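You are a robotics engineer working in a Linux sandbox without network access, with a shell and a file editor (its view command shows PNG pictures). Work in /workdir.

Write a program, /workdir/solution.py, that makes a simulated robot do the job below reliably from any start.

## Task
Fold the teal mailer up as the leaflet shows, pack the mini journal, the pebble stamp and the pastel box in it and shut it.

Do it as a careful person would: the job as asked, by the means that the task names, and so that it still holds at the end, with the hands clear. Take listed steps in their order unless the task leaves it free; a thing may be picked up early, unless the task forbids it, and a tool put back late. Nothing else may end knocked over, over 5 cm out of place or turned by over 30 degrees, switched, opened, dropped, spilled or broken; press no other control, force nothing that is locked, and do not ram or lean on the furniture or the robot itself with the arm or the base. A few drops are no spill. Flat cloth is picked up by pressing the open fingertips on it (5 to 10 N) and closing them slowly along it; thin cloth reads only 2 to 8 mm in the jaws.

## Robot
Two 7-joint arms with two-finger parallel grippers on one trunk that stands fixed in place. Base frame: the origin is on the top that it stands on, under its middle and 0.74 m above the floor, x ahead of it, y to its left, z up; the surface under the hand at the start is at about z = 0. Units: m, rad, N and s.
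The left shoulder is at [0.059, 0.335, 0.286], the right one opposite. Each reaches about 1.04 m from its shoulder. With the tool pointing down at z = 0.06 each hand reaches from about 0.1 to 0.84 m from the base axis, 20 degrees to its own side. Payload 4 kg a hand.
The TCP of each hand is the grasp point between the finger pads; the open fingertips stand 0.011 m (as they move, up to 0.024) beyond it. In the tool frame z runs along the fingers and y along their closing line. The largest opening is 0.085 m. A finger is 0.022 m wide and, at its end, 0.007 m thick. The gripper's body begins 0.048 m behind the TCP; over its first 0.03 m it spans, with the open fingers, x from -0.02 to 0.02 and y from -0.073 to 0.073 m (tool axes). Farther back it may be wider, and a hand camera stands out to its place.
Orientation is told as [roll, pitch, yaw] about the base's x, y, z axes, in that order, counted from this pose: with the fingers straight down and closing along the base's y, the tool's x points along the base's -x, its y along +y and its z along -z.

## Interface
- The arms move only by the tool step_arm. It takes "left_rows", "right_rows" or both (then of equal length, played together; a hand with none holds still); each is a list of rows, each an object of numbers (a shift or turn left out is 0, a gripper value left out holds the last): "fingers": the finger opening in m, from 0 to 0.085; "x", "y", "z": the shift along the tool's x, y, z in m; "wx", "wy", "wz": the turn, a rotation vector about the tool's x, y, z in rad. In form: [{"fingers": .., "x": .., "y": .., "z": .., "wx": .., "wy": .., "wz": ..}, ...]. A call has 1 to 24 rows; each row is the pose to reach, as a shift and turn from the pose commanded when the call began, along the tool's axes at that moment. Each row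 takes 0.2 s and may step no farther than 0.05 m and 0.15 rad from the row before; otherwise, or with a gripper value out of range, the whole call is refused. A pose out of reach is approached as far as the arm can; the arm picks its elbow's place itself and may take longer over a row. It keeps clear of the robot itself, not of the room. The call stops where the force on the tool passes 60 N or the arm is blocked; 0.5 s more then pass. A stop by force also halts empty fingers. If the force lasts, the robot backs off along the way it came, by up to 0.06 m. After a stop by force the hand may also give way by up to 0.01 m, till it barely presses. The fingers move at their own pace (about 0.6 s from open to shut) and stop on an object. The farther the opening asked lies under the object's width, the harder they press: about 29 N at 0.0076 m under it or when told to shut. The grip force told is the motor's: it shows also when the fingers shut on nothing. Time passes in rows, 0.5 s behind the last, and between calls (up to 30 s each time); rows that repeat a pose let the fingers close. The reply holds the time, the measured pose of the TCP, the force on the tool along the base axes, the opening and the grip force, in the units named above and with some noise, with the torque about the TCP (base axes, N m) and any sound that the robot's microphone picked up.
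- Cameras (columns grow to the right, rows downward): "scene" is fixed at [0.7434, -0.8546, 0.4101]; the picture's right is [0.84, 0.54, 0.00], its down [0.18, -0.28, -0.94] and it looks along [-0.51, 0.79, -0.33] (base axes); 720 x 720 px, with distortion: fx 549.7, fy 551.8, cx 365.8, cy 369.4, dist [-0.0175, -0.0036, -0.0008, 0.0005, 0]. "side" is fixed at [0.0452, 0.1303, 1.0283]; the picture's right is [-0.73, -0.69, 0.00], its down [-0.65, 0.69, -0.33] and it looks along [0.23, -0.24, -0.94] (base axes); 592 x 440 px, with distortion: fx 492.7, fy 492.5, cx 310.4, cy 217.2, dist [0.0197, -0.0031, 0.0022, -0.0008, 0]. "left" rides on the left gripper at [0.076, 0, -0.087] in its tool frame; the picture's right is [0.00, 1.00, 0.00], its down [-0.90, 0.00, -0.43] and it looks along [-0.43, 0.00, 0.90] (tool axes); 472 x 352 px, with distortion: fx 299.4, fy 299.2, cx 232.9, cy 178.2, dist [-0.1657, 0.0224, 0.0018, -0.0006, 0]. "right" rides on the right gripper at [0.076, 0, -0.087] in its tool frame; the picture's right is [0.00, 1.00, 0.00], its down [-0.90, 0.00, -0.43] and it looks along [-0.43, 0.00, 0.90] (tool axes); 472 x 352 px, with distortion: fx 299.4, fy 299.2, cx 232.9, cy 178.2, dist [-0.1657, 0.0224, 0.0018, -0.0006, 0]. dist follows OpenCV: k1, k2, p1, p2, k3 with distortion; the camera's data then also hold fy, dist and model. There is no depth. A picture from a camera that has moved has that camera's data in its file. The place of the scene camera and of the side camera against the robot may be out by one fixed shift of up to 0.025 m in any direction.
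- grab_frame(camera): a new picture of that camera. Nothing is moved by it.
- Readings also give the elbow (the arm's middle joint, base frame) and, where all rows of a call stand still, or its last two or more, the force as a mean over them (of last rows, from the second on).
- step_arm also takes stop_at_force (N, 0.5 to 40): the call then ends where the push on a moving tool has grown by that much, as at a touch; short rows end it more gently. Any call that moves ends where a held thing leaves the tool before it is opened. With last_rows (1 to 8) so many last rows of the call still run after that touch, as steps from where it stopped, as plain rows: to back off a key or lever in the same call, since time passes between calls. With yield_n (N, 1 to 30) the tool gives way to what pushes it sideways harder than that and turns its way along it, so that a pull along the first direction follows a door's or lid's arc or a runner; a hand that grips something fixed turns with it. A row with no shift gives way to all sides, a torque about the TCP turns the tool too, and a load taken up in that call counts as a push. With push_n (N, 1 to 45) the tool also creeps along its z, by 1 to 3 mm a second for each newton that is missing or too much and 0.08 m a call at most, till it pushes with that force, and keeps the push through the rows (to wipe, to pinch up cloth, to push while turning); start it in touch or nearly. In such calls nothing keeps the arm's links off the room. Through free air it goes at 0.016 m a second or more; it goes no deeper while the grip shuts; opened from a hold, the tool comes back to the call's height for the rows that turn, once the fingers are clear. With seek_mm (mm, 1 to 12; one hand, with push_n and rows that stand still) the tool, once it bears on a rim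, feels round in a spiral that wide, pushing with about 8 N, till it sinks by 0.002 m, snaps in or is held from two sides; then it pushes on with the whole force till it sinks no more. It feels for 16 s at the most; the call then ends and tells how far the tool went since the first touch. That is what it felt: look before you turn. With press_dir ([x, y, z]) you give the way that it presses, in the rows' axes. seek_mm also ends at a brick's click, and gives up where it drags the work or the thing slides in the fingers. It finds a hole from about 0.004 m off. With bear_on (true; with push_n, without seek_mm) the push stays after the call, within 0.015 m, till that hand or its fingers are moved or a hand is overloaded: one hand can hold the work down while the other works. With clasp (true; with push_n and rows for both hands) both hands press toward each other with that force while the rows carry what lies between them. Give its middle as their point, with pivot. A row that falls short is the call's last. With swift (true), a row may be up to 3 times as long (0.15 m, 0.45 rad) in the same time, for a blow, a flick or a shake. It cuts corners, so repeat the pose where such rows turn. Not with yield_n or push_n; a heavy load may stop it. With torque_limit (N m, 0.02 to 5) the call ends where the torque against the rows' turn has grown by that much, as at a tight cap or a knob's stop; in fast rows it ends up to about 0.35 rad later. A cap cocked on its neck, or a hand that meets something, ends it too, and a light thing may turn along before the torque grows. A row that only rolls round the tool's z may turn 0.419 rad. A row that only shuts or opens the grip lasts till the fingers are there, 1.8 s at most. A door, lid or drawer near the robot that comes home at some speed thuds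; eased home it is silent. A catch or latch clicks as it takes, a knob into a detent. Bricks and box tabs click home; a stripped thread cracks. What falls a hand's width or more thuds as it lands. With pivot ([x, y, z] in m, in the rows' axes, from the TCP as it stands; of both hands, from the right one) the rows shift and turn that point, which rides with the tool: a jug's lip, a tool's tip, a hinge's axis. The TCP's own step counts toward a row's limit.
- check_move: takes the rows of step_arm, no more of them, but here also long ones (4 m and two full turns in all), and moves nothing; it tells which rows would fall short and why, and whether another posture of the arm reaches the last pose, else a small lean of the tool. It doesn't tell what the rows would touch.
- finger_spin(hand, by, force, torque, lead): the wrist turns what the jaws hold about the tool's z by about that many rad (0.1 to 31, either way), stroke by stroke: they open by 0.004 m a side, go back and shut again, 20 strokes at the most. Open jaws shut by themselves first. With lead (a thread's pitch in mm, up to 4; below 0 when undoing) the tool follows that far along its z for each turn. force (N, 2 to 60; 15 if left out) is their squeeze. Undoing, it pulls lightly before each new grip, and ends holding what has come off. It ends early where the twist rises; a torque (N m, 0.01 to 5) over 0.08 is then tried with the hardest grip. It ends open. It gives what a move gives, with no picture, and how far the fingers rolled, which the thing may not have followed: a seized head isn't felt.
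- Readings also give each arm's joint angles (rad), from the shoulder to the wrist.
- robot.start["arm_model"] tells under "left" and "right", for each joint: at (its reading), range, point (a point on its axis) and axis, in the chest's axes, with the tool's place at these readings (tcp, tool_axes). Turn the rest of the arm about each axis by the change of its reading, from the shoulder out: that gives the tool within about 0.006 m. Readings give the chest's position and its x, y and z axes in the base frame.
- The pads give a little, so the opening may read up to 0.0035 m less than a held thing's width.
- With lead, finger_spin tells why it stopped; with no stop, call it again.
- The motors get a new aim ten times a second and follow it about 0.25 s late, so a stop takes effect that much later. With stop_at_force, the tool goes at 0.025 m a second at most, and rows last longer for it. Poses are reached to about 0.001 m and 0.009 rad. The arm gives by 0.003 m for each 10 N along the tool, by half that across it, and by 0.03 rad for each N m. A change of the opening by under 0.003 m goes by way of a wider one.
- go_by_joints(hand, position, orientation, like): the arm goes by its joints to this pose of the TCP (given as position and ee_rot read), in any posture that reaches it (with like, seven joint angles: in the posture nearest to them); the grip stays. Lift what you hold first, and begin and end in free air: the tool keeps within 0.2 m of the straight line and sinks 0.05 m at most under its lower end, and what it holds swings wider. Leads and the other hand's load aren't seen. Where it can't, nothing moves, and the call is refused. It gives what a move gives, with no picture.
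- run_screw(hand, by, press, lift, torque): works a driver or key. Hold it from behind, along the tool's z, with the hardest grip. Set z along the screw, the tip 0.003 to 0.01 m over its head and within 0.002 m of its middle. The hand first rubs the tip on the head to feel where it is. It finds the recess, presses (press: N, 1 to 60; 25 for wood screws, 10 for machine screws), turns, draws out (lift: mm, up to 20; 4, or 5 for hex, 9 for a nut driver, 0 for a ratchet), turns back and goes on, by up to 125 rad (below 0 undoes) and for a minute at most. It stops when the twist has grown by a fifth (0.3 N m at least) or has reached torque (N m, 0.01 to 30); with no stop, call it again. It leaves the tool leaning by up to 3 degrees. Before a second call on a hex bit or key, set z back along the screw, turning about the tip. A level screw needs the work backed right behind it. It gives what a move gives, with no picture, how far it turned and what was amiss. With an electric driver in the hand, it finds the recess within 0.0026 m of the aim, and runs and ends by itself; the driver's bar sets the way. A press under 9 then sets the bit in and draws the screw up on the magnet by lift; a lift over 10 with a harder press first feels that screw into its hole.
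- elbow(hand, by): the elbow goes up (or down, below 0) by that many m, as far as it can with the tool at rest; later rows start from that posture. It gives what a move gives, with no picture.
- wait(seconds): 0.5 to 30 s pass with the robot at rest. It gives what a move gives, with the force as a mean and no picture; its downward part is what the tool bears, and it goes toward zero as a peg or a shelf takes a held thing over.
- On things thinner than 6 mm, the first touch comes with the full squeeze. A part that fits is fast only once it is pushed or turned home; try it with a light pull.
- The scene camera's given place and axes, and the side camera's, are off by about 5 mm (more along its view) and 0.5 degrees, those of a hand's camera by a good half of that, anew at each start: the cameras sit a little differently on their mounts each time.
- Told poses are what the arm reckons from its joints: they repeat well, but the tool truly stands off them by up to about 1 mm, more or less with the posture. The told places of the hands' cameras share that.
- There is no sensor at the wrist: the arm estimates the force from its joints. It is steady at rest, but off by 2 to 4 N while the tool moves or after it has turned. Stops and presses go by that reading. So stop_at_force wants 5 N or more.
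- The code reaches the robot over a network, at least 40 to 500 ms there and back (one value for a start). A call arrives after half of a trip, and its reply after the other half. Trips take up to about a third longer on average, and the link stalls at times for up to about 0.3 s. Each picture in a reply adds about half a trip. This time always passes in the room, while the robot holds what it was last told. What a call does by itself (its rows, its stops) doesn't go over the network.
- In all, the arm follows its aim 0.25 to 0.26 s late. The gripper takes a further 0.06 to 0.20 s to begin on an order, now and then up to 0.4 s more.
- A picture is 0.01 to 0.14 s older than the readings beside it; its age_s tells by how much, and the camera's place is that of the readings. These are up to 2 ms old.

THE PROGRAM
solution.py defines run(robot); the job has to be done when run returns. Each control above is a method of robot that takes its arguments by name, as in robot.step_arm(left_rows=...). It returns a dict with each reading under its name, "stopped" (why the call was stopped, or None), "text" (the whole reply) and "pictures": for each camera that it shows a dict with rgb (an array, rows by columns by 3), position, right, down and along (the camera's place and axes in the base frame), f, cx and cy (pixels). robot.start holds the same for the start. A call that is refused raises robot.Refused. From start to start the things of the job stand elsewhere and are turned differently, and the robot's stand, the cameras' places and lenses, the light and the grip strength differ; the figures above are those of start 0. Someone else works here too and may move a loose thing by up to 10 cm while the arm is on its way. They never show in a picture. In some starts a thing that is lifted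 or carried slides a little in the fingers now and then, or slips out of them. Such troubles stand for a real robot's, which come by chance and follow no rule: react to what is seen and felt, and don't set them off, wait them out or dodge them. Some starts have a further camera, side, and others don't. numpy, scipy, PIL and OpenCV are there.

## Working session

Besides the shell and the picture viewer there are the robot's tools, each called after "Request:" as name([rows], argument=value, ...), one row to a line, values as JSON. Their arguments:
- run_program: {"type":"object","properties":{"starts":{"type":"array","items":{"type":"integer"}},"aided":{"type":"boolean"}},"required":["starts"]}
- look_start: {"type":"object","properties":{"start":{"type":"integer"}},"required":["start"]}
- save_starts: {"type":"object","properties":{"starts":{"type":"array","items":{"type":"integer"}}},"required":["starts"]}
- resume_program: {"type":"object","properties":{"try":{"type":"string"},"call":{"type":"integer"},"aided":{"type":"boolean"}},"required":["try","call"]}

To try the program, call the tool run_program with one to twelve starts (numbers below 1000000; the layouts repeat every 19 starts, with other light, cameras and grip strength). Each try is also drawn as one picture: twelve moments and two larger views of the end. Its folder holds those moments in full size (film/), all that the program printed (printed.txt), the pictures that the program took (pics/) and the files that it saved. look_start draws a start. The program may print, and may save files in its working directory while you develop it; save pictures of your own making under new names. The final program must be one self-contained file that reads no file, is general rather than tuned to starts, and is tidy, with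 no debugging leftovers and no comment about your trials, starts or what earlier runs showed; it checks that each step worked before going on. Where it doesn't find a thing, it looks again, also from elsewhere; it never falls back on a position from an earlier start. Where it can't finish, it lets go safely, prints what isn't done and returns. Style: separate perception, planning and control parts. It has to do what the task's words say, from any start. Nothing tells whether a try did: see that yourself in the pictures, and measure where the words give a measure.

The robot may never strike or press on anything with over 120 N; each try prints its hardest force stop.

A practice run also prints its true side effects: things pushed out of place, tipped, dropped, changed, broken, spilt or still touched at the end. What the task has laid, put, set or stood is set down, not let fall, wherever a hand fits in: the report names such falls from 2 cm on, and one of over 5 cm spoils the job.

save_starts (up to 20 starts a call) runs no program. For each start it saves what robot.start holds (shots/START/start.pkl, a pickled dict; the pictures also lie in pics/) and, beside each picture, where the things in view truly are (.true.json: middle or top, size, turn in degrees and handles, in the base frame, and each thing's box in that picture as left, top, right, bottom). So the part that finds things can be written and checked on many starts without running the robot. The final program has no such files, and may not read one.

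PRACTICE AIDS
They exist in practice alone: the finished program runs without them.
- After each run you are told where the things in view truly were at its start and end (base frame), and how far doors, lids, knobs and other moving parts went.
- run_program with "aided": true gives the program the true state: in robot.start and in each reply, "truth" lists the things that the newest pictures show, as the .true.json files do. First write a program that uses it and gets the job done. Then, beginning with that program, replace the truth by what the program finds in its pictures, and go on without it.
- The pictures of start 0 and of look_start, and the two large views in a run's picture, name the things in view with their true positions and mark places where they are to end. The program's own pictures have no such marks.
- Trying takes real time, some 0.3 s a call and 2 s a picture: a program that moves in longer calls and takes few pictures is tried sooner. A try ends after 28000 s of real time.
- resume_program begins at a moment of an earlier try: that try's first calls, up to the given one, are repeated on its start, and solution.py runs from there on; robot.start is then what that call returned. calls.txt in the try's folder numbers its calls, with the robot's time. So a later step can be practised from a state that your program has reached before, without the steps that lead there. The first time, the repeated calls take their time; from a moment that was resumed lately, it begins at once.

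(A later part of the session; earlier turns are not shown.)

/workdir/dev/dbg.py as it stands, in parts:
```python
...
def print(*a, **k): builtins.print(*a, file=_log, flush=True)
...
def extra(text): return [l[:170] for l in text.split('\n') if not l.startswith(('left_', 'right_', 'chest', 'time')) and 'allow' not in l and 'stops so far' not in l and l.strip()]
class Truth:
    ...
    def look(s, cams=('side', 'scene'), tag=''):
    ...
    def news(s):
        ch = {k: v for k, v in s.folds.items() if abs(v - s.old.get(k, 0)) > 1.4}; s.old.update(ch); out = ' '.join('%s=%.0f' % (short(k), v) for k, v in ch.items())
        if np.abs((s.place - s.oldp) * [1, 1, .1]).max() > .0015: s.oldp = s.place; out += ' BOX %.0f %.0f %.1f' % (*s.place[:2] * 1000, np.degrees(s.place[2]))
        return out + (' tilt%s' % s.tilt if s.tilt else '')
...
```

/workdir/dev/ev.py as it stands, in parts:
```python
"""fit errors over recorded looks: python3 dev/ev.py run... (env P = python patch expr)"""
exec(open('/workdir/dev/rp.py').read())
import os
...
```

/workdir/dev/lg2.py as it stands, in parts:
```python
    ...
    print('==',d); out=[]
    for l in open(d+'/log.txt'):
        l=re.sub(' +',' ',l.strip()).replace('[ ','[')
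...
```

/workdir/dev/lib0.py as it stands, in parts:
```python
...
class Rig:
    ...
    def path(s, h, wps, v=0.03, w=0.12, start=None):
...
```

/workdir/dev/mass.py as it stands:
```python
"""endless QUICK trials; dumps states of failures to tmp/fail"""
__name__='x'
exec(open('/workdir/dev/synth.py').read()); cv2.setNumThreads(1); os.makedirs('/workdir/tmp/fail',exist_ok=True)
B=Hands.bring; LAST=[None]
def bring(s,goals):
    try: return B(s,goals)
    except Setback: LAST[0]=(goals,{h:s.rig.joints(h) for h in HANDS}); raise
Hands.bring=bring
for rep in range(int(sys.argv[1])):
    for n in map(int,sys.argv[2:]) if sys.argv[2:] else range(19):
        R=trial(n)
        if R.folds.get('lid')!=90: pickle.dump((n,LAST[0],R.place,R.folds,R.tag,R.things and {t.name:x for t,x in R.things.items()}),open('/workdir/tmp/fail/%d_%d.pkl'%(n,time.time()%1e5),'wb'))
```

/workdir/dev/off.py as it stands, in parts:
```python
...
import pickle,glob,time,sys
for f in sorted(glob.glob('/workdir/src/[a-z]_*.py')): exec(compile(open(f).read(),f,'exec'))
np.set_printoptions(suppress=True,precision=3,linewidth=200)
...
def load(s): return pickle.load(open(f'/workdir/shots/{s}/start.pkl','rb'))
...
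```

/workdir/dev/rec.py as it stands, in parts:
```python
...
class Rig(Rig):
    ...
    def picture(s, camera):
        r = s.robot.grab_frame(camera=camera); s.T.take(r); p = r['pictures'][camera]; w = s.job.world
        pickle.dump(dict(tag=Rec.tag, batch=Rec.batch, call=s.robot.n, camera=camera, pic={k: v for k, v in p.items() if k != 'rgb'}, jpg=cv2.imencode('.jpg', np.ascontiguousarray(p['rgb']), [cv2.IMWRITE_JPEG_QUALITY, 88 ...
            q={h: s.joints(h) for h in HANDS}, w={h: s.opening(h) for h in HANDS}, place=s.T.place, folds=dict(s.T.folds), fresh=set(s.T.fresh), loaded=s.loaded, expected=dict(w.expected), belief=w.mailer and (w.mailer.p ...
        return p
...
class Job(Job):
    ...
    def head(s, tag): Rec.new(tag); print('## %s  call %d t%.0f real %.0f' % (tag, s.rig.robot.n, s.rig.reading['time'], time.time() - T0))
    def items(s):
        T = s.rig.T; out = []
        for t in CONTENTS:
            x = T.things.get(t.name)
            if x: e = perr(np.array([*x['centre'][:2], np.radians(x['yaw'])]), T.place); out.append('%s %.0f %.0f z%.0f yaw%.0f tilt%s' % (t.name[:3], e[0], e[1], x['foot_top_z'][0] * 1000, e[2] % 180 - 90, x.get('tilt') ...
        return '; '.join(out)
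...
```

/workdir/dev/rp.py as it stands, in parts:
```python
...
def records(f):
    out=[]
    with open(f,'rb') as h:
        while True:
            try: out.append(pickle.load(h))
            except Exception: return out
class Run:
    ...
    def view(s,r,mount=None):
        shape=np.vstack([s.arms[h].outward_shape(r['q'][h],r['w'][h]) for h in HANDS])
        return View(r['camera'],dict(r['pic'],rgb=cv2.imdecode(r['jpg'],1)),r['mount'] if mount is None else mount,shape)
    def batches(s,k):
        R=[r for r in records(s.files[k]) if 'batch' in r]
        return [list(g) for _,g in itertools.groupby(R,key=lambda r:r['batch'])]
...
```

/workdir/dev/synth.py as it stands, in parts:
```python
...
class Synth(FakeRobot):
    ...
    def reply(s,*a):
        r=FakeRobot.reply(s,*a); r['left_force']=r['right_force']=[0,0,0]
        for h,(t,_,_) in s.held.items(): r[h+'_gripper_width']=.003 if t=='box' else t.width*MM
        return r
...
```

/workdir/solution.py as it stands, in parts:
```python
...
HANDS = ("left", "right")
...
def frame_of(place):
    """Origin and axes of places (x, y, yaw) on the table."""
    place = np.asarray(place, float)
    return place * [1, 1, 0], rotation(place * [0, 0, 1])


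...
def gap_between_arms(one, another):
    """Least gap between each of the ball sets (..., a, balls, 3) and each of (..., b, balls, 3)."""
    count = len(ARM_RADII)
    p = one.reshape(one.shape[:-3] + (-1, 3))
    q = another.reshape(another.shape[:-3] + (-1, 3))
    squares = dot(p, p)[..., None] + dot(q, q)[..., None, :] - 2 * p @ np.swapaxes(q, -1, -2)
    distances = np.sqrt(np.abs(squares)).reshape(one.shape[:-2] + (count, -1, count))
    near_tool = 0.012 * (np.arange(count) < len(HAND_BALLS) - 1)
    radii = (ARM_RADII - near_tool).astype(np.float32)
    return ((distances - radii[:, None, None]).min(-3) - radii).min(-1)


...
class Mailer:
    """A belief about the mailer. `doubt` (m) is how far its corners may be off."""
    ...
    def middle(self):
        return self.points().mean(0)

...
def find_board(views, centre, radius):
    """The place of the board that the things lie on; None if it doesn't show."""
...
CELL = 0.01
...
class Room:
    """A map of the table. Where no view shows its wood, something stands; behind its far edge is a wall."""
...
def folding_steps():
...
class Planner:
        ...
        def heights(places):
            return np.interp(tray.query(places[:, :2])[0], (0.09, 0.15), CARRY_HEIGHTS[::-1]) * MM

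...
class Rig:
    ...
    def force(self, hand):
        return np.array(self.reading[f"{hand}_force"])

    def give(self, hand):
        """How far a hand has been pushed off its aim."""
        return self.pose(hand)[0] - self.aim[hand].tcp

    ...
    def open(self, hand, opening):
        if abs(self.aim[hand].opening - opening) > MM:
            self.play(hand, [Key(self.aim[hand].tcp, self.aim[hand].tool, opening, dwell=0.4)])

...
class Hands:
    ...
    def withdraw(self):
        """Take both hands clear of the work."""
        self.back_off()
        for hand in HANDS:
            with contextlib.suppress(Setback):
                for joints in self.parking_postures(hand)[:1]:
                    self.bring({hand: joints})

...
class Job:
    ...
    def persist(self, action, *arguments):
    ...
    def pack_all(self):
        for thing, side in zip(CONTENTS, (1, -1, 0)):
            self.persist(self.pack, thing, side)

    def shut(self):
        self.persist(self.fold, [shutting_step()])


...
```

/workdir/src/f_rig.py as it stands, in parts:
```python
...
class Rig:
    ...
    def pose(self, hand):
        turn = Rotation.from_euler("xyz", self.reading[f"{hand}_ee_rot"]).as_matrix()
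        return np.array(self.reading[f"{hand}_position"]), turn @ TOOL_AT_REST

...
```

```bash
cd /workdir && cat dev/dbg.py; cat dev/ed.py; tail -30 tmp/mass.txt; ls tmp/fail; pgrep -fa mass.py
```

```text
# ---- dev only
import builtins, os, time, pickle, traceback
_log = open('log.txt', 'w'); T0 = time.time()
def print(*a, **k): builtins.print(*a, file=_log, flush=True)
np.set_printoptions(suppress=True, precision=3, linewidth=200)
def start_no():
    m = re.search(r'start(\d+)', os.getcwd()); return int(m.group(1)) if m else -1
def short(n): return {'lid':'lid','tuck flap':'tuck','front wall':'front','back wall':'back'}.get(n) or ''.join(w[0] for w in n.split())
def extra(text): return [l[:170] for l in text.split('\n') if not l.startswith(('left_', 'right_', 'chest', 'time')) and 'allow' not in l and 'stops so far' not in l and l.strip()]
class Truth:
    def __init__(s, rig):
        s.rig = rig; s.fresh = set(); s.folds = {}; s.place = None; s.things = {}; s.old = {}; s.n = 0; s.oldp = np.zeros(3); s.tilt = 0; s.take(rig.robot.start)
    def take(s, r):
        t = r.get('truth')
        if not t: return
        T = {x['name']: x for x in (t['things'] if isinstance(t, dict) else t)}; s.things.update(T)
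        for k, x in T.items():
            if 'now' in x and k.startswith('teal mailer '): s.folds[k[12:]] = x['now']; s.fresh.add(k[12:])
        if 'teal mailer' not in T: return
        m = T['teal mailer']; s.tilt = m.get('tilt'); A = []; Bp = []
        for k, q in {'front wall': .0565, 'back wall': -.0565, 'right outer wall': .0982j, 'left outer wall': -.0982j}.items():
            x = T.get('teal mailer ' + k)
            if x: A.append(q); Bp.append(complex(*x['pivot'][:2]))
        if m['size'][2] < .005: A.append(0); Bp.append(complex(*m['centre'][:2]))
        if len(A) < 2: return
        A = np.array(A); Bp = np.array(Bp); th = np.angle(((Bp - Bp.mean()) * (A - A.mean()).conj()).sum()); c = Bp.mean() - A.mean() * np.exp(1j * th)
        s.place = np.array([c.real, c.imag, th])
    def look(s, cams=('side', 'scene'), tag=''):
        for c in cams:
            try: r = s.rig.robot.grab_frame(camera=c)
            except s.rig.robot.Refused: continue
            s.take(r); p = r['pictures'][c]
            d = np.append(s.place[:2], .06) - p['position']; z = d @ p['along']; u = (p['cx'] + p['f'] * (d @ p['right']) / z, p['cy'] + p['f'] * (d @ p['down']) / z); w = int(p['f'] * .46 / z)
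            im = cv2.resize(cv2.getRectSubPix(np.ascontiguousarray(p['rgb']), (w, w), tuple(map(float, u))), (360, 360), interpolation=cv2.INTER_CUBIC)
            cv2.imwrite('%s%03d_%s.jpg' % (c[:2], s.n, tag), im[:, :, ::-1])
        s.n += 1
    def points(s): return to_world(s.place, card_points(s.folds))
    def news(s):
        ch = {k: v for k, v in s.folds.items() if abs(v - s.old.get(k, 0)) > 1.4}; s.old.update(ch); out = ' '.join('%s=%.0f' % (short(k), v) for k, v in ch.items())
        if np.abs((s.place - s.oldp) * [1, 1, .1]).max() > .0015: s.oldp = s.place; out += ' BOX %.0f %.0f %.1f' % (*s.place[:2] * 1000, np.degrees(s.place[2]))
        return out + (' tilt%s' % s.tilt if s.tilt else '')
class Counter:
    def __init__(s, robot): s.r = robot; s.n = 0; s.start = dict(robot.start); s.start.setdefault('pictures', {}); s.start.setdefault('arm_model', ARM_MODEL); s.Refused = robot.Refused
    def __getattr__(s, k):
        def f(**a):
            out = getattr(s.r, k)(**a); s.n += 1; return out
        return f
def status(rig, T, hand, tag):
    R = frame_of(T.place)[1]
    print(' %-5s' % tag, 'n%d t%.0f' % (rig.robot.n, rig.reading['time']), 'give', (R.T @ rig.give(hand) * 1000).round().astype(int), 'F', (R.T @ rig.reading[hand + '_force']).round().astype(int), 'w%.0f' % (rig.opening(hand) * 1000), T.news(), *extra(rig.heard.replace('time:', '\ntime:'))); rig.heard = ''
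def marked(rig, T, hand, keys):
    part = []
    for k in keys:
        part.append(k)
        if k.mark or k is keys[-1]:
            rig.play(hand, part); part = []; T.look(tag=k.mark or 'end'); status(rig, T, hand, k.mark or 'end')
class FakeRoom:
    def __init__(s, place): s.o, s.R = frame_of(place)
    def clearance(s, b):
        q = (b - s.o) @ s.R; d = np.maximum(np.abs(q - [-.49, 0, 0]) - [.08, .23, .26], 0)
        return np.minimum(norm(d), q[..., 0] + .6).astype(np.float32)
ARM_MODEL = {'left': {'at': [-0.09407, 0.5962, -0.7456, 1.44443, 0.41068, 1.25856, 2.45446], 'range': [[-3.05433, 3.05433], [-2.19911, 2.19911], [-3.05433, 3.05433], [0.03491, 2.53073], [-3.05433, 3.05433], [-2.04204, 2.04204], [-3.05433, 3.05433]], 'point': [[0.06, 0.33, -0.1283], [0.0595, 0.3354, 0.0], [0.1765, 0.3528, 0.1741], [0.291, 0.3589, 0.3506], [0.4409, 0.2274, 0.2895], [0.5185, 0.163, 0.2572], [0.5186, 0.1625, 0.0897]], 'axis': [[0.0, 0.0, -1.0], [-0.094, 0.9956, 0.0], [0.559, 0.0528, 0.8275], [0.4899, 0.7842, -0.3809], [0.7341, -0.6067, -0.305], [0.6369, 0.7709, -0.0007], [0.0014, -0.002, -1.0]], 'slides': [False, False, False, False, False, False, False], 'tcp': [0.5188, 0.1623, -0.0523], 'tool_axes': [[-1.0, 0.0033, -0.0014], [0.0033, 1.0, -0.002], [0.0014, -0.002, -1.0]]}, 'right': {'at': [-0.22148, 0.30229, -0.80983, 1.59418, 0.22305, 1.33989, 2.52514], 'range': [[-3.05433, 3.05433], [-2.19911, 2.19911], [-3.05433, 3.05433], [0.03491, 2.53073], [-3.05433, 3.05433], [-2.04204, 2.04204], [-3.05433, 3.05433]], 'point': [[0.06, -0.33, -0.1283], [0.0588, -0.3352, 0.0], [0.1185, -0.3552, 0.2009], [0.1763, -0.3637, 0.4031], [0.3385, -0.2411, 0.357], [0.4225, -0.1812, 0.3329], [0.4226, -0.1809, 0.1655]], 'axis': [[0.0, 0.0, 1.0], [0.2196, 0.9756, 0.0], [-0.2904, 0.0654, -0.9547],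 [-0.523, 0.8246, 0.2156], [-0.7943, -0.5633, 0.2276], [-0.5784, 0.8157, 0.0002], [-0.0009, -0.0009, 1.0]], 'slides': [False, False, False, False, False, False, False], 'tcp': [0.4227, -0.1808, 0.0234], 'tool_axes': [[-1.0, -0.0003, -0.0009], [-0.0003, 1.0, 0.0009], [0.0009, 0.0009, -1.0]]}}
def sub(f,a,b):
    f=f if '/' in f else 'src/'+f; s=open('/workdir/'+f).read(); assert a in s,(f,a); open('/workdir/'+f,'w').write(s.replace(a,b))
def cut(f,a,z,b):
    f=f if '/' in f else 'src/'+f; s=open('/workdir/'+f).read(); i=s.index(a); j=s.index(z,i) if z else len(s); open('/workdir/'+f,'w').write(s[:i]+b+s[j:])
0 survey 0s [0. 0. 0.](27 L11).(27 L5)......[0.07 12]..............PPP.<The mailer is folded, packed and shut.> sim 820s cpu 19s {}
1 survey 101s [0. 0. 0.](24 L31).(14 L4).[0.11 20].[0.00 0]<Attempt 1 failed: no room to crease the back wall>[0.00 0]<Attempt 2 failed: no room to crease the back wall>[0.00 0]<Attempt 3 failed: no room to crease the back wall>[0.00 0]<Attempt 4 failed: no room to crease the back wall>[0.00 0]<Attempt 5 failed: no room to crease the back wall><Stopped (too many failed attempts). Not done: fold it up, pack it, shut it.> sim 232s cpu 65s {}
2 survey 0s [0. 0. 0.](29 L5).(-2 L16)[0.07 -62](28 L11).......[0.12 -61].....[0.14 -60]........PPP.<The mailer is folded, packed and shut.> sim 931s cpu 46s {}
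3 survey 0s [0. 0. 0.](27 L15).[0.09 6](19 L3)..................[0.01 0]..PPP.<The mailer is folded, packed and shut.> sim 882s cpu 124s {}
4 survey 0s [0. 0. 0.](17 L43).(-57 L18)[0.10 -51](26 L11).....[0.17 -16]...[0.26 48]..........[0.03 26]..PPP.<The mailer is folded, packed and shut.> sim 943s cpu 41s {}
5 survey 0s [0. 0. 0.](27 L14).(-7 L1)[0.08 -12](18 L3)........[0.03 6]............PPP.<The mailer is folded, packed and shut.> sim 893s cpu 31s {}
6 survey 0s [0. 0. 0.](29 L0).(-31 L10)[0.08 31](28 L11).....[0.20 53]...[0.16 36].........[0.05 -14]...PPP.<The mailer is folded, packed and shut.> sim 946s cpu 33s {}
7 survey 0s [0. 0. 0.](27 L16).(29 L5).[0.07 -20]....[0.08 -24]...[0.00 0]<Attempt 1 failed: no free way for the hands>[0.00 0]<Attempt 2 failed: no free way for the hands>[0.00 0]<Attempt 3 failed: no free way for the hands>[0.00 0]<Attempt 4 failed: no free way for the hands>[0.00 0]<Attempt 5 failed: no free way for the hands><Stopped (too many failed attempts). Not done: fold it up, pack it, shut it.> sim 314s cpu 42s {}
8 survey 0s [0. 0. 0.](27 L12).(-21 L94)[0.03 39](28 L2).................[0.06 -35]...PPP.<The mailer is folded, packed and shut.> sim 920s cpu 84s {}
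9 survey 0s [0. 0. 0.](27 L14).(27 L16).[0.13 -21]......[0.02 13]..........[0.06 0]...PPP.<The mailer is folded, packed and shut.> sim 882s cpu 34s {}
1_94880.pkl
7_95196.pkl
```

```bash
cd /workdir && for s in 38 58 79 99 121 141 162 182 202 222 244 265; do echo "== $s: $(python3 dev/lg2.py runs/022_start$s | grep -E '^#crease (back|front)' | head -3 | cut -c1-330)"; done; for s in runs/021_start*; do echo "== $s: $(python3 dev/lg2.py $s | grep -E '^#crease (back|front)' | head -3 | cut -c1-330)"; done
```

```text
== 38: #crease back wall c112 m29l H23/11 back=90 lid=-40 lbe=-42 tuck=17 VT89 
#crease front wall c134 m30r rbe=-42 H18/11 rwt=2 rfe=-36 front=94 lfe=-36 VT93 
== 58: #crease back wall c128 m3r SLIDE from [0.018 -0.126 0.258] SLID to [0.018 -0.126 0.258] t322 m3r H26/11 <0.05 -2.3 1.2 0.5 > .[0 0 0] w0 stopped in row 22 (left hand): FORCE 60 N Attempt 1 failed: stopped in row 22 (left hand): FORCE 60 N 
#crease back wall c145 front=45 back=102 rbe=-21 lbe=-17 lid=-19 rlw=-10 BOX 34 -126 23.1 VT103 
#crease front wall c149 m-38r SLIDE from [0.034 -0.126 0.405] <0.02 0.3 0.4 -0.  rbe:-44/-21> <0.02 0.8 -2.2 -0.1 > front=51 back=82 BOX 114 -115 42.6 SLID to [0.116 -0.116 0.743] t367 m11l back=72 BOX 118 -110 40.0 H40/11 lwt=2 front=95 lfe=-39 rfe=-39 VT93 
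== 79: #crease back wall c121 m30r H26/11 lbe=-42 back=90 lid=-39 tuck=17 VT88 
#crease front wall c143 m30l H21/11 lwt=2 lfe=-34 front=93 rfe=-34 BOX 345 242 12.3 VT93 
== 99: #crease back wall c125 m13l H38/11 tuck=17 lid=-34 back=91 rbe=-42 VT88 
#crease front wall c147 m30r H19/11 rwt=2 rfe=-40 front=95 lfe=-40 VT94 
== 121: #crease back wall c119 m13l H38/11 .[0 0 0] w0 stopped in row 10 (right hand): FORCE 60 N Attempt 1 failed: stopped in row 10 (right hand): FORCE 60 N 
#crease back wall c136 back=38 BOX 303 -369 -118.2 L L VF38 m21l H34/11 .[0 0 0] w0 stopped in row 9 (right hand): FORCE 60 N Attempt 2 failed: stopped in row 9 (right hand): FORCE 60 N 
#crease back wall c168 <0.08 0.5 -0.7 0.1 rbe:-20/0 back:55/36 lid:19/0> back=36 BOX 298 -388 -114.7 L L VF37 m28l H35/11 .[0 0 0] w0 stopped in row 9 (right hand): FORCE 60 N Attempt 3 failed: stopped in row 9 (right hand): FORCE 60 N 
== 141: #crease back wall c122 m29l <0.04 -0.9 -2.2 0.1 > H27/11 <0.05 -0.5 -2.5 -0.1 > .[0 0 0] w0 stopped in row 8 (right hand): FORCE 60 N Attempt 1 failed: stopped in row 8 (right hand): FORCE 60 N 
#crease back wall c139 <0.06 -0.4 -2.3 0.1 back:59/38 tuck:42/21> back=38 BOX 388 -228 -4.8 L L VF36 m29l <0.04 -0.7 -2.2 0.1 > H28/11 <0.06 -0.3 -2.4 -0.2 > .[0 0 0] w0 stopped in row 10 (right hand): FORCE 60 N Attempt 2 failed: stopped in row 10 (right hand): FORCE 60 N 
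#crease back wall c172 <0.06 0.3 -2.3 0.1 > BOX 414 -236 -7.9 L L <0.03 -0.4 -2.1 0.2 > back=40 VF41 m29l <0.04 -0.6 -2.5 0.1 > H26/11 <0.07 0. -2.5 0.2 > .[0 0 0] w0 stopped in row 22 (left hand): FORCE 66 N Attempt 3 failed: stopped in row 22 (left hand): FORCE 66 N 
== 162: #crease back wall c124 m19r H15/11 BOX 279 -424 148.8 .[0 0 0] w0 stopped in row 22 (right hand): FORCE 60 N Attempt 1 failed: stopped in row 22 (right hand): FORCE 60 N 
#crease back wall c142 tuck=16 rbe=-17 lid=-19 back=103 lbe=-17 BOX 264 -416 152.2 VT104 
#crease front wall c146 m16l back=71 BOX 222 -394 160.4 Attempt 1 failed: the mailer isn't where it was 
== 182: #crease back wall c132 m30r H25/11 lbe=-42 back=90 lid=-40 tuck=18 BOX 372 220 4.5 VT89 
#crease front wall c154 m30r rbe=-42 H30/11 rwt=2 lfe=-13 front=88 rfe=-13 VT87 
== 202: #crease back wall c106 m-62r SLIDE from [0.39 0.384 -0.46 ] back=43 BOX 382 212 10.2 SLID to [0.382 0.213 0.175] t271 m30r H33/11 .[0 0 0] w0 stopped in row 21 (right hand): FORCE 65 N Attempt 1 failed: stopped in row 21 (right hand): FORCE 65 N 
#crease back wall c139 <0.08 0.7 -1.6 -0.  lbe:-31/0 tuck:48/-20 lid:14/73 back:64/26> front=52 tuck=-20 lid=73 back=26 BOX 462 230 21.0 L L <0.07 0.4 -0.2 -0.1 lbe:-20/0 tuck:42/-20 lid:29/73 back:52/26> VF52 m30r <0.09 0.6 -1.4 -0.1 tuck:62/-20 lid:14/73 back:57/26> H29/11 <0.07 0.1 -2.8 0.1 lid:4/73 back:80/27> BOX 466 230 20
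#crease back wall c187 m30r H14/4 <0.08 -0.1 2.4 -0.8 front:26/51> BOX 492 236 10.2 tilt25 back=70 BOX 516 238 10.0 L L VF70 Attempt 3 failed: couldn't crease the back wall 
== 222: #crease back wall c111 m17l H32/11 back=90 lid=-40 lbe=-43 tuck=16 VT90 
#crease front wall c133 m30r rbe=-43 H28/11 rwt=2 rfe=-40 front=95 lfe=-40 VT95 
== 244: #crease back wall c110 m16l H32/11 tuck=16 rbe=-41 lid=-39 back=89 VT87 
#crease front wall c132 m-22r SLIDE from [0.275 -0.392 -2.094] lid=-37 back=83 lbe=-41 BOX 360 -351 -156.1 SLID to [0.36 -0.352 -2.722] t321 m29l H24/11 rwt=2 rfe=-15 front=88 lfe=-15 VT89 
== 265: #crease back wall c206 m20l H30/11 back=89 rbe=-42 lid=-40 tuck=17 VT90 
#crease front wall c228 m30r H22/11 rwt=2 lfe=-40 rfe=-40 front=95 VT94 
== runs/021_start21: #crease back wall c120 m18r BOX 308 -329 173.7 <0.05 -0.4 0.1 0.5 rbe:-45/0> tuck=17 lid=-34 back=91 lbe=-44 VT90 
#crease front wall c142 m29l rbe=-44 <0.03 -0.1 -0.5 0.3 rbe:-14/-44> rwt=2 <0.05 -0.7 -0.2 0.3 rbe:-4/-44> rfe=-28 front=92 lfe=-28 VT92 
== runs/021_start28: #crease back wall c137 m30r <0.04 0.8 -1.8 -0.1 rbe:-42/0> lbe=-42 back=90 lid=-40 tuck=17 VT89 
#crease front wall c158 m29l <0.04 0.3 -1.1 0.  rbe:-44/0> <0.04 -0.8 -1. -0.1 rbe:-44/0> lwt=2 BOX 349 239 7.8 <0.04 -0.3 -0.5 -0.1 rbe:-44/0> lfe=-20 front=90 rfe=-20 BOX 341 241 10.6 VT90 
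== runs/021_start33: #crease back wall c161 m29l <0.04 0.9 -0.3 -0.1 rbe:-44/0> lbe=-44 back=91 lid=-35 tuck=17 VT90 
#crease front wall c182 m31r rbe=-44 lfe=-30 front=92 rfe=-30 VT92 
== runs/021_start36: #crease back wall c137 m15l <0.04 0.3 0.4 -0.4 rbe:-43/1> back=90 lid=-41 lbe=-43 tuck=18 VT89 
#crease front wall c158 m29l <0.04 0.8 1.1 -0.3 rbe:-44/1> <0.03 -0.2 1.6 -0.5 rbe:-44/1> lwt=2 <0.04 0.1 1.8 -0.1 rbe:-44/1> front=90 rfe=-22 lfe=-22 VT90 
```

```bash
cd /workdir && ls dev runs | tr '\n' ' '; ls runs/022_start121 | tr '\n' ' '; sed -n 119,137p runs/022_start121/calls.txt | cut -c1-220; cat dev/rp.py; df -h /workdir | tail -1
```

```text
dev: NOTES.md arm.py dbg.py e1.py e2.py e3.py e4.py e5.py e6.py e7.py e8.py e9.py ed.py ev.py fake.py lg lg2.py lib0.py mass.py mk mont.py off.py rec.py rooms.pkl rooms.py rp.py synth.py ut.py x0.py x1.py  runs: 002_start0 003_start0 004_start0 004_start19 004_start38 005_start0 006_start0 007_start0 008_start0 009_start0 009_start9 010_start0 011_start0 012_start17 013_start17 014_start17 015_start14 015_start17 016_start14 016_start17 017_start14 018_start14 019_start14 020_start14 021_start21 021_start28 021_start33 021_start36 022_start121 022_start141 022_start162 022_start182 022_start202 022_start222 022_start244 022_start265 022_start38 022_start58 022_start79 022_start99 calls.txt film film.png log.txt pics printed.txt rec00.pkl rec01.pkl rec02.pkl rec03.pkl rec04.pkl rec05.pkl rec06.pkl rec07.pkl rec08.pkl rec09.pkl solution.py 119 255.0 s grab_frame
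120 257.7 s go_by_joints
121 260.2 s go_by_joints
122 262.9 s step_arm
123 265.7 s go_by_joints
124 265.8 s grab_frame
125 266.0 s grab_frame
126 266.1 s grab_frame
127 266.2 s grab_frame
128 269.0 s step_arm
129 269.8 s step_arm
130 269.9 s grab_frame
131 270.1 s grab_frame
132 270.2 s grab_frame
133 270.5 s grab_frame
134 273.3 s step_arm
135 274.7 s step_arm
136 276.9 s step_arm
137 277.0 s grab_frame
"""replay helpers for recorded runs"""
exec(open('/workdir/dev/off.py').read())
def records(f):
    out=[]
    with open(f,'rb') as h:
        while True:
            try: out.append(pickle.load(h))
            except Exception: return out
class Run:
    def __init__(s,d):
        s.d=d if '/' in d else glob.glob('/workdir/runs/'+d)[0]; s.files=sorted(glob.glob(s.d+'/rec*.pkl')); st=records(s.files[0])[0]
        s.arms={h:Arm(st['arm_model'][h],np.array(st['chest position'])) for h in HANDS}
    def view(s,r,mount=None):
        shape=np.vstack([s.arms[h].outward_shape(r['q'][h],r['w'][h]) for h in HANDS])
        return View(r['camera'],dict(r['pic'],rgb=cv2.imdecode(r['jpg'],1)),r['mount'] if mount is None else mount,shape)
    def batches(s,k):
        R=[r for r in records(s.files[k]) if 'batch' in r]
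        return [list(g) for _,g in itertools.groupby(R,key=lambda r:r['batch'])]
    def views(s,b): return [s.view(r) for r in b]
def short(n): return {'lid':'lid','tuck flap':'tuck','front wall':'front','back wall':'back'}.get(n) or ''.join(w[0] for w in n.split())
STEPS={s.name:s for s in folding_steps()+[shutting_step()]}
/dev/vda        252G  4.4G   77G   6% /
```

```bash
cd /workdir && cat dev/off.py; cat > dev/mkres.py <<'EOF'
"""build a solution.py that resumes a recorded run: python3 dev/mkres.py 022_start121 CALL NSTEPS [extra.py ...]"""
import sys,base64,zlib,os
exec(open('/workdir/dev/rp.py').read())
name,call,nsteps=sys.argv[1],int(sys.argv[2]),int(sys.argv[3]); R=Run(name)
heads=[re.match(r'## (.*?)\s+call (\d+)',l).groups() for l in open(R.d+'/log.txt') if l.startswith('##')]
k=[int(c) for _,c in heads].index(call)+1
cache='/workdir/tmp/room_%s.pkl'%name
if os.path.exists(cache): room=pickle.load(open(cache,'rb'))
else:
    S=[r for b in R.batches(0) for r in b]; first=R.batches(1)[0]; mounts={r['camera']:r['mount'] for r in S+first}
    views=[R.view(r,mounts[r['camera']]) for r in S]; m=Mailer(*first[0]['belief'],0.0005)
    fixed=[v for v in views if v.camera not in HANDS]; nf=len({v.camera for v in fixed}); around=[v for v in views if v.camera in HANDS][-4:]
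    rm=Room(views,m,find_board(around[:2]+fixed[-nf:],m.middle(),0.65)); room=dict(rm.__dict__); del room['distances']; room['mounts']=mounts; pickle.dump(room,open(cache,'wb'))
r=next(b for j in range(k,len(R.files)) for b in R.batches(j))[0]
def plain(x): return {k:plain(v) for k,v in x.items()} if isinstance(x,dict) else np.asarray(x).tolist() if x is not None else None
done=[]
for h,_ in heads[:k-1]:
    if h not in done and h!=heads[k-1][0]: done.append(h)
state=dict(room=plain(room),place=plain(r['belief'][0]),folds=plain(r['belief'][1]),expected=plain(r['expected']),done=done,nsteps=nsteps,start=records(R.files[0])[0])
blob=base64.b64encode(zlib.compress(pickle.dumps(state))).decode()
src=''.join(open(f).read() for f in sorted(glob.glob('/workdir/src/[a-z]_*.py'))+['/workdir/dev/dbg.py','/workdir/dev/rec.py'])
src+='\nimport base64,zlib\nSTATE=pickle.loads(zlib.decompress(base64.b64decode(%r)))\n'%blob+open('/workdir/dev/res.py').read()+''.join(open(f).read() for f in sys.argv[4:])
open('/workdir/solution.py','w').write(src); compile(src,'s','exec'); print('resume at',heads[k-1],'done',len(done))
EOF
cat > dev/res.py <<'EOF'
ARM_MODEL = STATE['start']['arm_model']
def resumed(robot):
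    job = Job(robot); d = dict(STATE['room']); mounts = d.pop('mounts'); room = Room.__new__(Room)
    for k, v in d.items(): setattr(room, k, None if v is None else np.array(v))
    solid = np.arange(60) * CELL < room.heights[..., None]; solid[0, 0, 0] = True
    room.distances = np.float32(ndimage.distance_transform_edt(~solid) - ndimage.distance_transform_edt(solid)) * CELL
    job.world.room = job.planner.room = room; job.world.expected = STATE['expected']; job.world.mailer = Mailer(np.array(STATE['place']), STATE['folds'], 0.0005)
    job.eyes.fixed = [c for c in ('scene', 'side') if c in mounts]; job.eyes.mounts = {c: np.array(mounts[c]) for c in (*job.eyes.fixed, *HANDS)}
    return job
def go_on(job):
    steps = [s for s in folding_steps() if s.name not in STATE['done']]; n = STATE['nsteps']
    for number in range(min(n, len(steps))): job.persist(job.fold, steps[number:])
    if n > len(steps): job.pack_all()
    if n > len(steps) + 3: job.shut(); job.hands.withdraw()
def run(robot):
    try: go_on(resumed(robot)); JOB.head('end'); JOB.eyes.look('scene'); JOB.rig.aided and print(JOB.rig.T.news(), JOB.items())
    except Exception: print(traceback.format_exc()[-900:])
EOF
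cat > dev/rowlog.py <<'EOF'
class Rig(Rig):
    def send(s, hand, rows, **feeling):
        if not JOB.hands.holding: return super().send(hand, rows, **feeling)
        R = frame_of(JOB.world.mailer.place)[1]
        for row in rows:
            try: out = super().send(hand, [row], **feeling)
            finally:
                at = ((s.aim[hand].tcp - frame_of(JOB.world.mailer.place)[0]) @ R * 1000).round().astype(int)
                print(hand[0], at, *['%s F%s g%s' % (h[0], (R.T @ s.force(h)).round().astype(int), (R.T @ s.give(h) * 1000).round().astype(int)) for h in HANDS])
            if out: return True
        return False
EOF
python3 dev/mkres.py 022_start121 119 1 dev/rowlog.py
```

```text
"""offline helpers"""
import pickle,glob,time,sys
for f in sorted(glob.glob('/workdir/src/[a-z]_*.py')): exec(compile(open(f).read(),f,'exec'))
np.set_printoptions(suppress=True,precision=3,linewidth=200)
LAY=[(.308,-.208,-23),(.144,-.129,-7),(.239,-.412,-137),(.339,.327,2),(.208,-.259,-125),(.287,-.229,-1),(.212,-.277,-117),(.256,-.434,-117),(.388,-.19,25),(.238,.247,19),(.246,-.412,-146),(.381,.294,-26),(.383,.375,-29),(.272,-.194,-27),(.456,.138,-41),(.383,.242,-28),(.269,-.389,-121),(.345,-.194,-5),(.254,-.146,29)]
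LAY=[np.array([x,y,np.radians(t)]) for x,y,t in LAY]
def load(s): return pickle.load(open(f'/workdir/shots/{s}/start.pkl','rb'))
S0=load(0); ARMS={h:Arm(S0['arm_model'][h],np.array(S0['chest position'])) for h in HANDS}
class FakeRoom:
    def __init__(s,place): s.o,s.R=frame_of(place)
    def clearance(s,b):
        q=(b-s.o)@s.R; d=np.maximum(np.abs(q-[-.49,0,0])-[.08,.23,.26],0)
        return np.minimum(norm(d),q[...,0]+.6).astype(np.float32)
exec(open('/workdir/dev/fake.py').read())
import json
def truth(n):
    T={}
    for f in glob.glob(f'/workdir/shots/{n}/pics/*.true.json'):
        j=json.load(open(f)); T.update({x['name']:x for x in (j['things'] if isinstance(j,dict) else j)})
    return T
class TrueRoom:
    def __init__(s,n):
        T=truth(n); s.o,s.R=frame_of(LAY[n]); st=T['pebble stamp']
        s.board=np.array([*st['centre'][:2],np.radians(st['yaw']+5)]); s.board[:2]=to_world(s.board,np.array([[0,.01,0]]))[0,:2]
        s.leaf=np.array([*T['leaflet']['centre'][:2],np.radians(T['leaflet']['yaw'])]) if 'leaflet' in T else np.r_[to_world(LAY[n],np.array([[-.48,0,0]]))[0,:2],LAY[n][2]+np.pi/2]
    def clearance(s,b):
        def box(pl,h): o,R=frame_of(pl); return norm(np.maximum(np.abs((b-o)@R)-h,0))
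        return np.min([box(s.board,[.05,.15,.025]),box(s.leaf,[.21,.09,.1]),box(s.leaf,[.21,.03,.265]),((b-s.o)@s.R)[...,0]+.62],0).astype(np.float32)
    def bears(s,p): q=(p-s.o)@s.R; return (q[...,0]<.15)&(q[...,0]>-.6)&(q[...,1]<.6)
def start_views(n,cams=('scene','side','left','right')):
    st=load(n); arms={h:Arm(st['arm_model'][h],np.array(st['chest position'])) for h in HANDS}
    shape=np.vstack([arms[h].outward_shape(np.array(st[h+'_joint angles']),st[h+'_gripper_width']) for h in HANDS])
    mounts={c:np.zeros(6) for c in cams}
    return [View(c,st['pictures'][c],mounts[c],shape) for c in cams],mounts
def overlay(v,m,size=440,crop=True):
    im=v.rgb.copy(); im[v.card==0]=im[v.card==0]*.6+[100,0,100]; im=np.uint8(np.clip(im,0,255)); rims=card_rims(m.place,m.folds); px=v.project(rims[0])
    H,W=im.shape[:2]; lo=np.clip(px.min(0)-20,0,[W-50,H-50]); hi=np.clip(px.max(0)+20,50,[W,H])
    if not crop or v.camera in HANDS: lo=np.zeros(2); hi=np.array([W,H])
    k=size/(hi-lo).max(); im=cv2.warpAffine(im,np.c_[np.eye(2)*k,-lo*k],(size,size*3//4 if v.camera in HANDS and 0 else size),flags=cv2.INTER_CUBIC)
    seen,off,_=outline_misfit(v,rims,.004)
    for i,p in enumerate((px-lo)*k):
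        if np.abs(p).max()<2000: cv2.circle(im,tuple(int(x) for x in p*4),4 if i in seen else 1,(255,0,0) if i in seen else (255,255,255),-1,cv2.LINE_AA,2)
    return im[...,::-1]
def sheet(ims,cols,out='/workdir/tmp/m.png'):
    ims=list(ims); ims+=[ims[0]*0]*(-len(ims)%cols); cv2.imwrite(out,np.vstack([np.hstack(ims[i:i+cols]) for i in range(0,len(ims),cols)]))
def true_place(T):
    A=[];B=[]
    for k,q in {'front wall':.0565,'back wall':-.0565,'right outer wall':.0982j,'left outer wall':-.0982j}.items():
        x=T.get('teal mailer '+k)
        if x: A.append(q); B.append(complex(*x['pivot'][:2]))
    if len(A)<2: return min(LAY,key=lambda p:norm(p[:2]-T["teal mailer"]["centre"][:2]))
    A=np.array(A);B=np.array(B); th=np.angle(((B-B.mean())*(A-A.mean()).conj()).sum()); c=B.mean()-A.mean()*np.exp(1j*th); return np.array([c.real,c.imag,th])
def perr(a,b): d=a-b; return np.r_[(frame_of(b)[1].T@(d*[1,1,0]))[:2]*1000,np.degrees(wrap(d[2]))].round(1)
def tplace(x): return np.array([*x['centre'][:2],np.radians(x['yaw'])])
def terr(a,b): e=perr(a,b); e[2]=(e[2]+90)%180-90; return e
def room_picture(R,V,T):
    im=np.nan_to_num(np.nanmedian([v.colours_at(MAP_CELLS,np.nan) for v in V],0)); c=MAP_CELLS@R.axes
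    im[R.heights>0]=im[R.heights>0]*.5+[120,0,0]; b=R.bears(MAP_CELLS); im[b^ndimage.binary_erosion(b)]=[0,255,0]; im[np.abs(c[...,0]-R.wall)<.006]=[0,0,255]
    if R.board is not None: b=R.over_board(MAP_CELLS); im[b^ndimage.binary_erosion(b)]=[255,255,255]
    if 'leaflet' in T: b=within(tplace(T['leaflet']),MAP_CELLS,Thing('',420,193,1,())); im[b^ndimage.binary_erosion(b)]=[255,255,0]
    return cv2.resize(np.uint8(im)[::-1,::-1,::-1],None,fx=1.6,fy=1.6)
import warnings; warnings.filterwarnings('ignore','All-NaN')
resume at ('crease the back wall', '119') done 3
```

Request:
resume_program(try="022_start121", call=119, aided=true)

```text
start 121: the program ran to its end; ended at 319 s after 66 calls; force stops 0; side effects: none; picture: runs/023_start121/film.png
truly, at the start (base frame, m): teal mailer middle [0.256, -0.434, 0.002], turned -27.0 degrees; mini journal middle [0.58, -0.495, 0.015], turned 102.0 degrees; teal mailer inside top [0.257, -0.431, 0.003], turned -27.0 degrees; pebble stamp middle [0.685, -0.478, 0.016], turned 93.0 degrees; pastel box middle [0.782, -0.468, 0.015], turned 101.0 degrees; teal mailer right back ear middle [0.402, -0.412, 0.002], turned to 0.0 degrees (shut 90.0, open 0.0); teal mailer right wall top middle [0.402, -0.51, 0.002], turned to 0.0 degrees (shut 90.0, open 0.0); teal mailer right outer wall middle [0.371, -0.494, 0.002], turned to -0.0 degrees (shut 90.0, open 0.0); teal mailer right inner wall middle [0.433, -0.526, 0.002], turned to 0.0 degrees (shut 90.0, open 0.0); leaflet middle [0.57, -0.063, 0.133], turned -54.0 degrees; teal mailer right lid wing middle [0.434, -0.33, 0.002], turned to 0.0 degrees (shut 90.0, open 0.0); teal mailer right front ear middle [0.323, -0.566, 0.002], turned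 to -0.0 degrees (shut 90.0, open 0.0); teal mailer back wall middle [0.296, -0.356, 0.002], turned to -0.0 degrees (shut 90.0, open 0.0); teal mailer lid middle [0.335, -0.279, 0.002], turned to -0.0 degrees (shut 90.0, open 0.0); teal mailer front wall middle [0.215, -0.512, 0.002], turned to 0.0 degrees (shut 90.0, open 0.0); teal mailer tuck flap middle [0.373, -0.206, 0.002], turned to -0.0 degrees (shut 90.0, open 0.0)
truly, at the end (base frame, m): teal mailer middle [0.308, -0.346, 0.002], turned -31.0 degrees; mini journal middle [0.58, -0.495, 0.015], turned 102.0 degrees; teal mailer inside top [0.31, -0.342, 0.003], turned -31.0 degrees; pebble stamp middle [0.685, -0.478, 0.016], turned 93.0 degrees; pastel box middle [0.782, -0.468, 0.015], turned 101.0 degrees; teal mailer front wall middle [0.269, -0.411, 0.025], turned to 49.7 degrees (shut 90.0, open 0.0); teal mailer right front ear middle [0.372, -0.472, 0.025], turned to 0.0 degrees (shut 90.0, open 0.0); teal mailer right outer wall middle [0.419, -0.413, 0.002], turned to 0.1 degrees (shut 90.0, open 0.0); teal mailer back wall middle [0.337, -0.297, 0.033], turned to 90.6 degrees (shut 90.0, open 0.0); teal mailer lid middle [0.352, -0.273, 0.111], turned to -32.0 degrees (shut 90.0, open 0.0); teal mailer right lid wing middle [0.446, -0.33, 0.112], turned to 0.2 degrees (shut 90.0, open 0.0); teal mailer right back ear middle [0.443, -0.342, 0.032], turned to -40.7 degrees (shut 90.0, open 0.0); leaflet middle [0.57, -0.063, 0.133], turned -54.0 degrees; teal mailer tuck flap middle [0.37, -0.243, 0.185], turned to 17.2 degrees (shut 90.0, open 0.0); teal mailer right wall top middle [0.449, -0.431, 0.002], turned to 0.0 degrees (shut 90.0, open 0.0); teal mailer right inner wall middle [0.479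, -0.448, 0.002], turned to 0.0 degrees (shut 90.0, open 0.0)
truly, parts that move: teal mailer right back ear turns from 90 (shut) to 0 (open) degrees: 0 at the start, -72.8 to 0.1 on the way, -40.7 at the end; teal mailer right wall top turns from 90 (shut) to 0 (open) degrees: 0 at the start, 0 to 0 on the way, 0 at the end; teal mailer right outer wall turns from 90 (shut) to 0 (open) degrees: -0 at the start, -0 to 0.1 on the way, 0.1 at the end; teal mailer right inner wall turns from 90 (shut) to 0 (open) degrees: 0 at the start, 0 to 0 on the way, 0 at the end; teal mailer right lid wing turns from 90 (shut) to 0 (open) degrees: 0 at the start, 0 to 0.2 on the way, 0.2 at the end; teal mailer right front ear turns from 90 (shut) to 0 (open) degrees: -0 at the start, -0 to -0 on the way, 0 at the end; teal mailer back wall turns from 90 (shut) to 0 (open) degrees: -0 at the start, -0 to 159.4 on the way, 90.6 at the end; teal mailer lid turns from 90 (shut) to 0 (open) degrees: -0 at the start, -69 to 6.7 on the way, -32 at the end
```

```bash
cd /workdir && cat runs/023_start121/log.txt | sed 's/  */ /g; s/\[ /[/g'
```

```text
## crease the back wall call 0 t255 real 348
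 margin 13 left
 fit 0.03 [-0.3 -1.6 -0.1] d0.5 | tuck=20 front=50 back=45 BOX 308 -346 -120.9
r [57 55 113] l F[0 2 2] g[0 0 0] r F[1 1 4] g[0 -1 0]
r [45 55 87] l F[0 2 2] g[0 0 0] r F[1 1 2] g[0 0 -1]
r [34 55 61] l F[0 2 2] g[0 0 0] r F[0 0 3] g[0 0 0]
r [23 55 36] l F[0 2 2] g[0 0 0] r F[-1 1 3] g[-1 0 0]
r [23 55 30] l F[0 2 2] g[0 0 0] r F[-1 1 3] g[-1 -1 0]
r [23 55 24] l F[0 2 2] g[0 0 1] r F[0 0 18] g[-1 -1 5]
r [23 55 18] l F[0 2 2] g[0 0 0] r F[2 0 37] g[0 -1 11]
r [23 55 18] l F[0 2 2] g[0 0 0] r F[2 0 37] g[0 -1 11]
r [23 55 18] l F[0 2 2] g[0 0 0] r F[1 1 37] g[0 -1 11]
 H37/11
r [23 55 15] l F[0 2 2] g[0 0 0] r F[3 1 47] g[-1 -1 13]
 fit 0.05 [-0.7 -1.5 0. ] d0.6 | 
l [-258 -45 135] l F[0 2 0] g[-1 -1 0] r F[2 2 48] g[-1 -1 13]
l [-256 -45 111] l F[0 0 2] g[-1 0 0] r F[3 2 48] g[-1 -1 13]
l [-255 -45 87] l F[-1 1 2] g[-1 0 0] r F[3 2 48] g[-1 -1 13]
l [-254 -45 63] l F[-1 2 2] g[-1 0 1] r F[3 2 48] g[-1 -1 13]
l [-252 -45 39] l F[-1 1 2] g[-1 0 1] r F[3 1 48] g[-1 -1 13]
l [-229 -45 38] l F[-1 2 1] g[0 0 1] r F[3 1 48] g[-1 -1 13]
l [-205 -45 38] l F[-2 1 2] g[0 1 1] r F[3 2 47] g[-1 -1 13]
l [-182 -45 37] l F[-1 1 2] g[0 0 0] r F[2 1 48] g[-1 -1 13]
l [-161 -45 41] l F[-3 1 3] g[0 1 1] r F[2 1 48] g[-1 -1 13]
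l [-141 -45 44] l F[-1 0 1] g[0 0 1] r F[2 1 48] g[-1 -1 13]
l [-120 -45 48] l F[-1 2 2] g[0 1 1] r F[2 1 48] g[-1 -1 13]
l [-98 -45 65] l F[0 2 2] g[0 0 1] r F[2 2 48] g[-1 -1 13]
l [-81 -45 73] l F[-2 1 2] g[0 1 1] r F[3 1 48] g[-1 -1 13]
l [-68 -45 73] l F[-4 1 4] g[-1 1 1] r F[2 1 48] g[-1 -1 13]
l [-55 -45 69] l F[-3 1 6] g[-1 1 2] r F[2 1 48] g[-1 -1 13]
l [-45 -45 63] l F[-7 0 9] g[-3 1 4] r F[3 0 48] g[0 -1 13]
l [-37 -45 56] l F[-9 -2 12] g[-3 1 6] r F[2 0 48] g[0 -1 13]
l [-35 -45 49] l F[-8 -2 14] g[-1 1 9] r F[2 1 48] g[0 -1 13]
l [-33 -45 43] l F[-8 -3 20] g[0 1 12] r F[2 1 48] g[0 -1 13]
l [-31 -45 36] l F[-8 -5 23] g[1 1 16] r F[2 1 48] g[0 -1 13]
l [-31 -45 29] l F[-7 -6 27] g[2 1 19] r F[2 1 48] g[0 -1 13]
l [-30 -45 22] l F[-2 -3 25] g[6 1 19] r F[2 1 48] g[0 -1 13]
l [-32 -45 37] l F[-1 1 7] g[1 1 5] r F[2 0 49] g[-1 0 13]
l [-33 -45 53] l F[-2 2 1] g[-2 0 1] r F[2 1 49] g[-1 -1 13]
l [-46 -45 66] l F[0 0 2] g[0 0 1] r F[2 0 49] g[-1 -1 13]
l [-68 -45 74] l F[0 1 2] g[-1 1 1] r F[2 0 48] g[-1 -1 13]
l [-83 -45 67] l F[-1 1 1] g[0 1 1] r F[2 1 49] g[-1 -1 13]
l [-98 -45 60] l F[0 1 2] g[0 1 1] r F[3 1 49] g[-1 -1 13]
l [-118 -45 50] l F[0 1 2] g[0 1 1] r F[3 1 48] g[-1 -1 13]
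l [-138 -45 40] l F[0 1 2] g[0 0 1] r F[3 0 47] g[-1 0 13]
l [-164 -45 41] l F[0 1 1] g[0 1 2] r F[2 0 47] g[-1 0 13]
l [-190 -45 43] l F[-1 1 2] g[0 0 1] r F[2 1 47] g[-1 0 13]
l [-216 -45 44] l F[1 2 2] g[-1 0 1] r F[2 1 47] g[-1 0 13]
l [-243 -45 45] l F[0 1 2] g[0 0 0] r F[2 1 46] g[-1 0 13]
l [-251 -45 72] l F[0 2 2] g[-1 1 1] r F[2 1 47] g[-1 0 13]
l [-259 -45 99] l F[-1 2 1] g[0 0 1] r F[3 0 47] g[-1 0 13]
l [-268 -45 125] l F[-1 1 1] g[0 0 1] r F[3 1 47] g[-1 0 13]
 fit 0.04 [-0.5 -1.1 -0.1] d0.6 | tuck=17 lid=-32 rbe=-41 back=91
 VERDICT True 90 true 90.6
## end call 65 t318 real 500
 min -12 310 z6 yaw-47 tilt0; peb -80 392 z6 yaw-56 tilt0; pas -138 470 z6 yaw-48 tilt0
```

```bash
cd /workdir && cat > dev/calllog.py <<'EOF'
class Rig(Rig):
    def note(s, reply):
        super().note(reply)
        if JOB.hands.holding:
            R = frame_of(JOB.world.mailer.place)[1]; o = frame_of(JOB.world.mailer.place)[0]
            print('t%.1f' % reply['time'], *['%s at%s F%s' % (h[0], ((s.pose(h)[0] - o) @ R * 1000).round().astype(int), (R.T @ s.force(h)).round().astype(int)) for h in HANDS], [l for l in reply['text'].split('\n') if not l.startswith(('left_', 'right_', 'chest', 'time'))])
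        return reply
ATTEMPTS = 1
EOF
python3 dev/mkres.py 022_start121 119 1 dev/calllog.py
```

```text
resume at ('crease the back wall', '119') done 3
```

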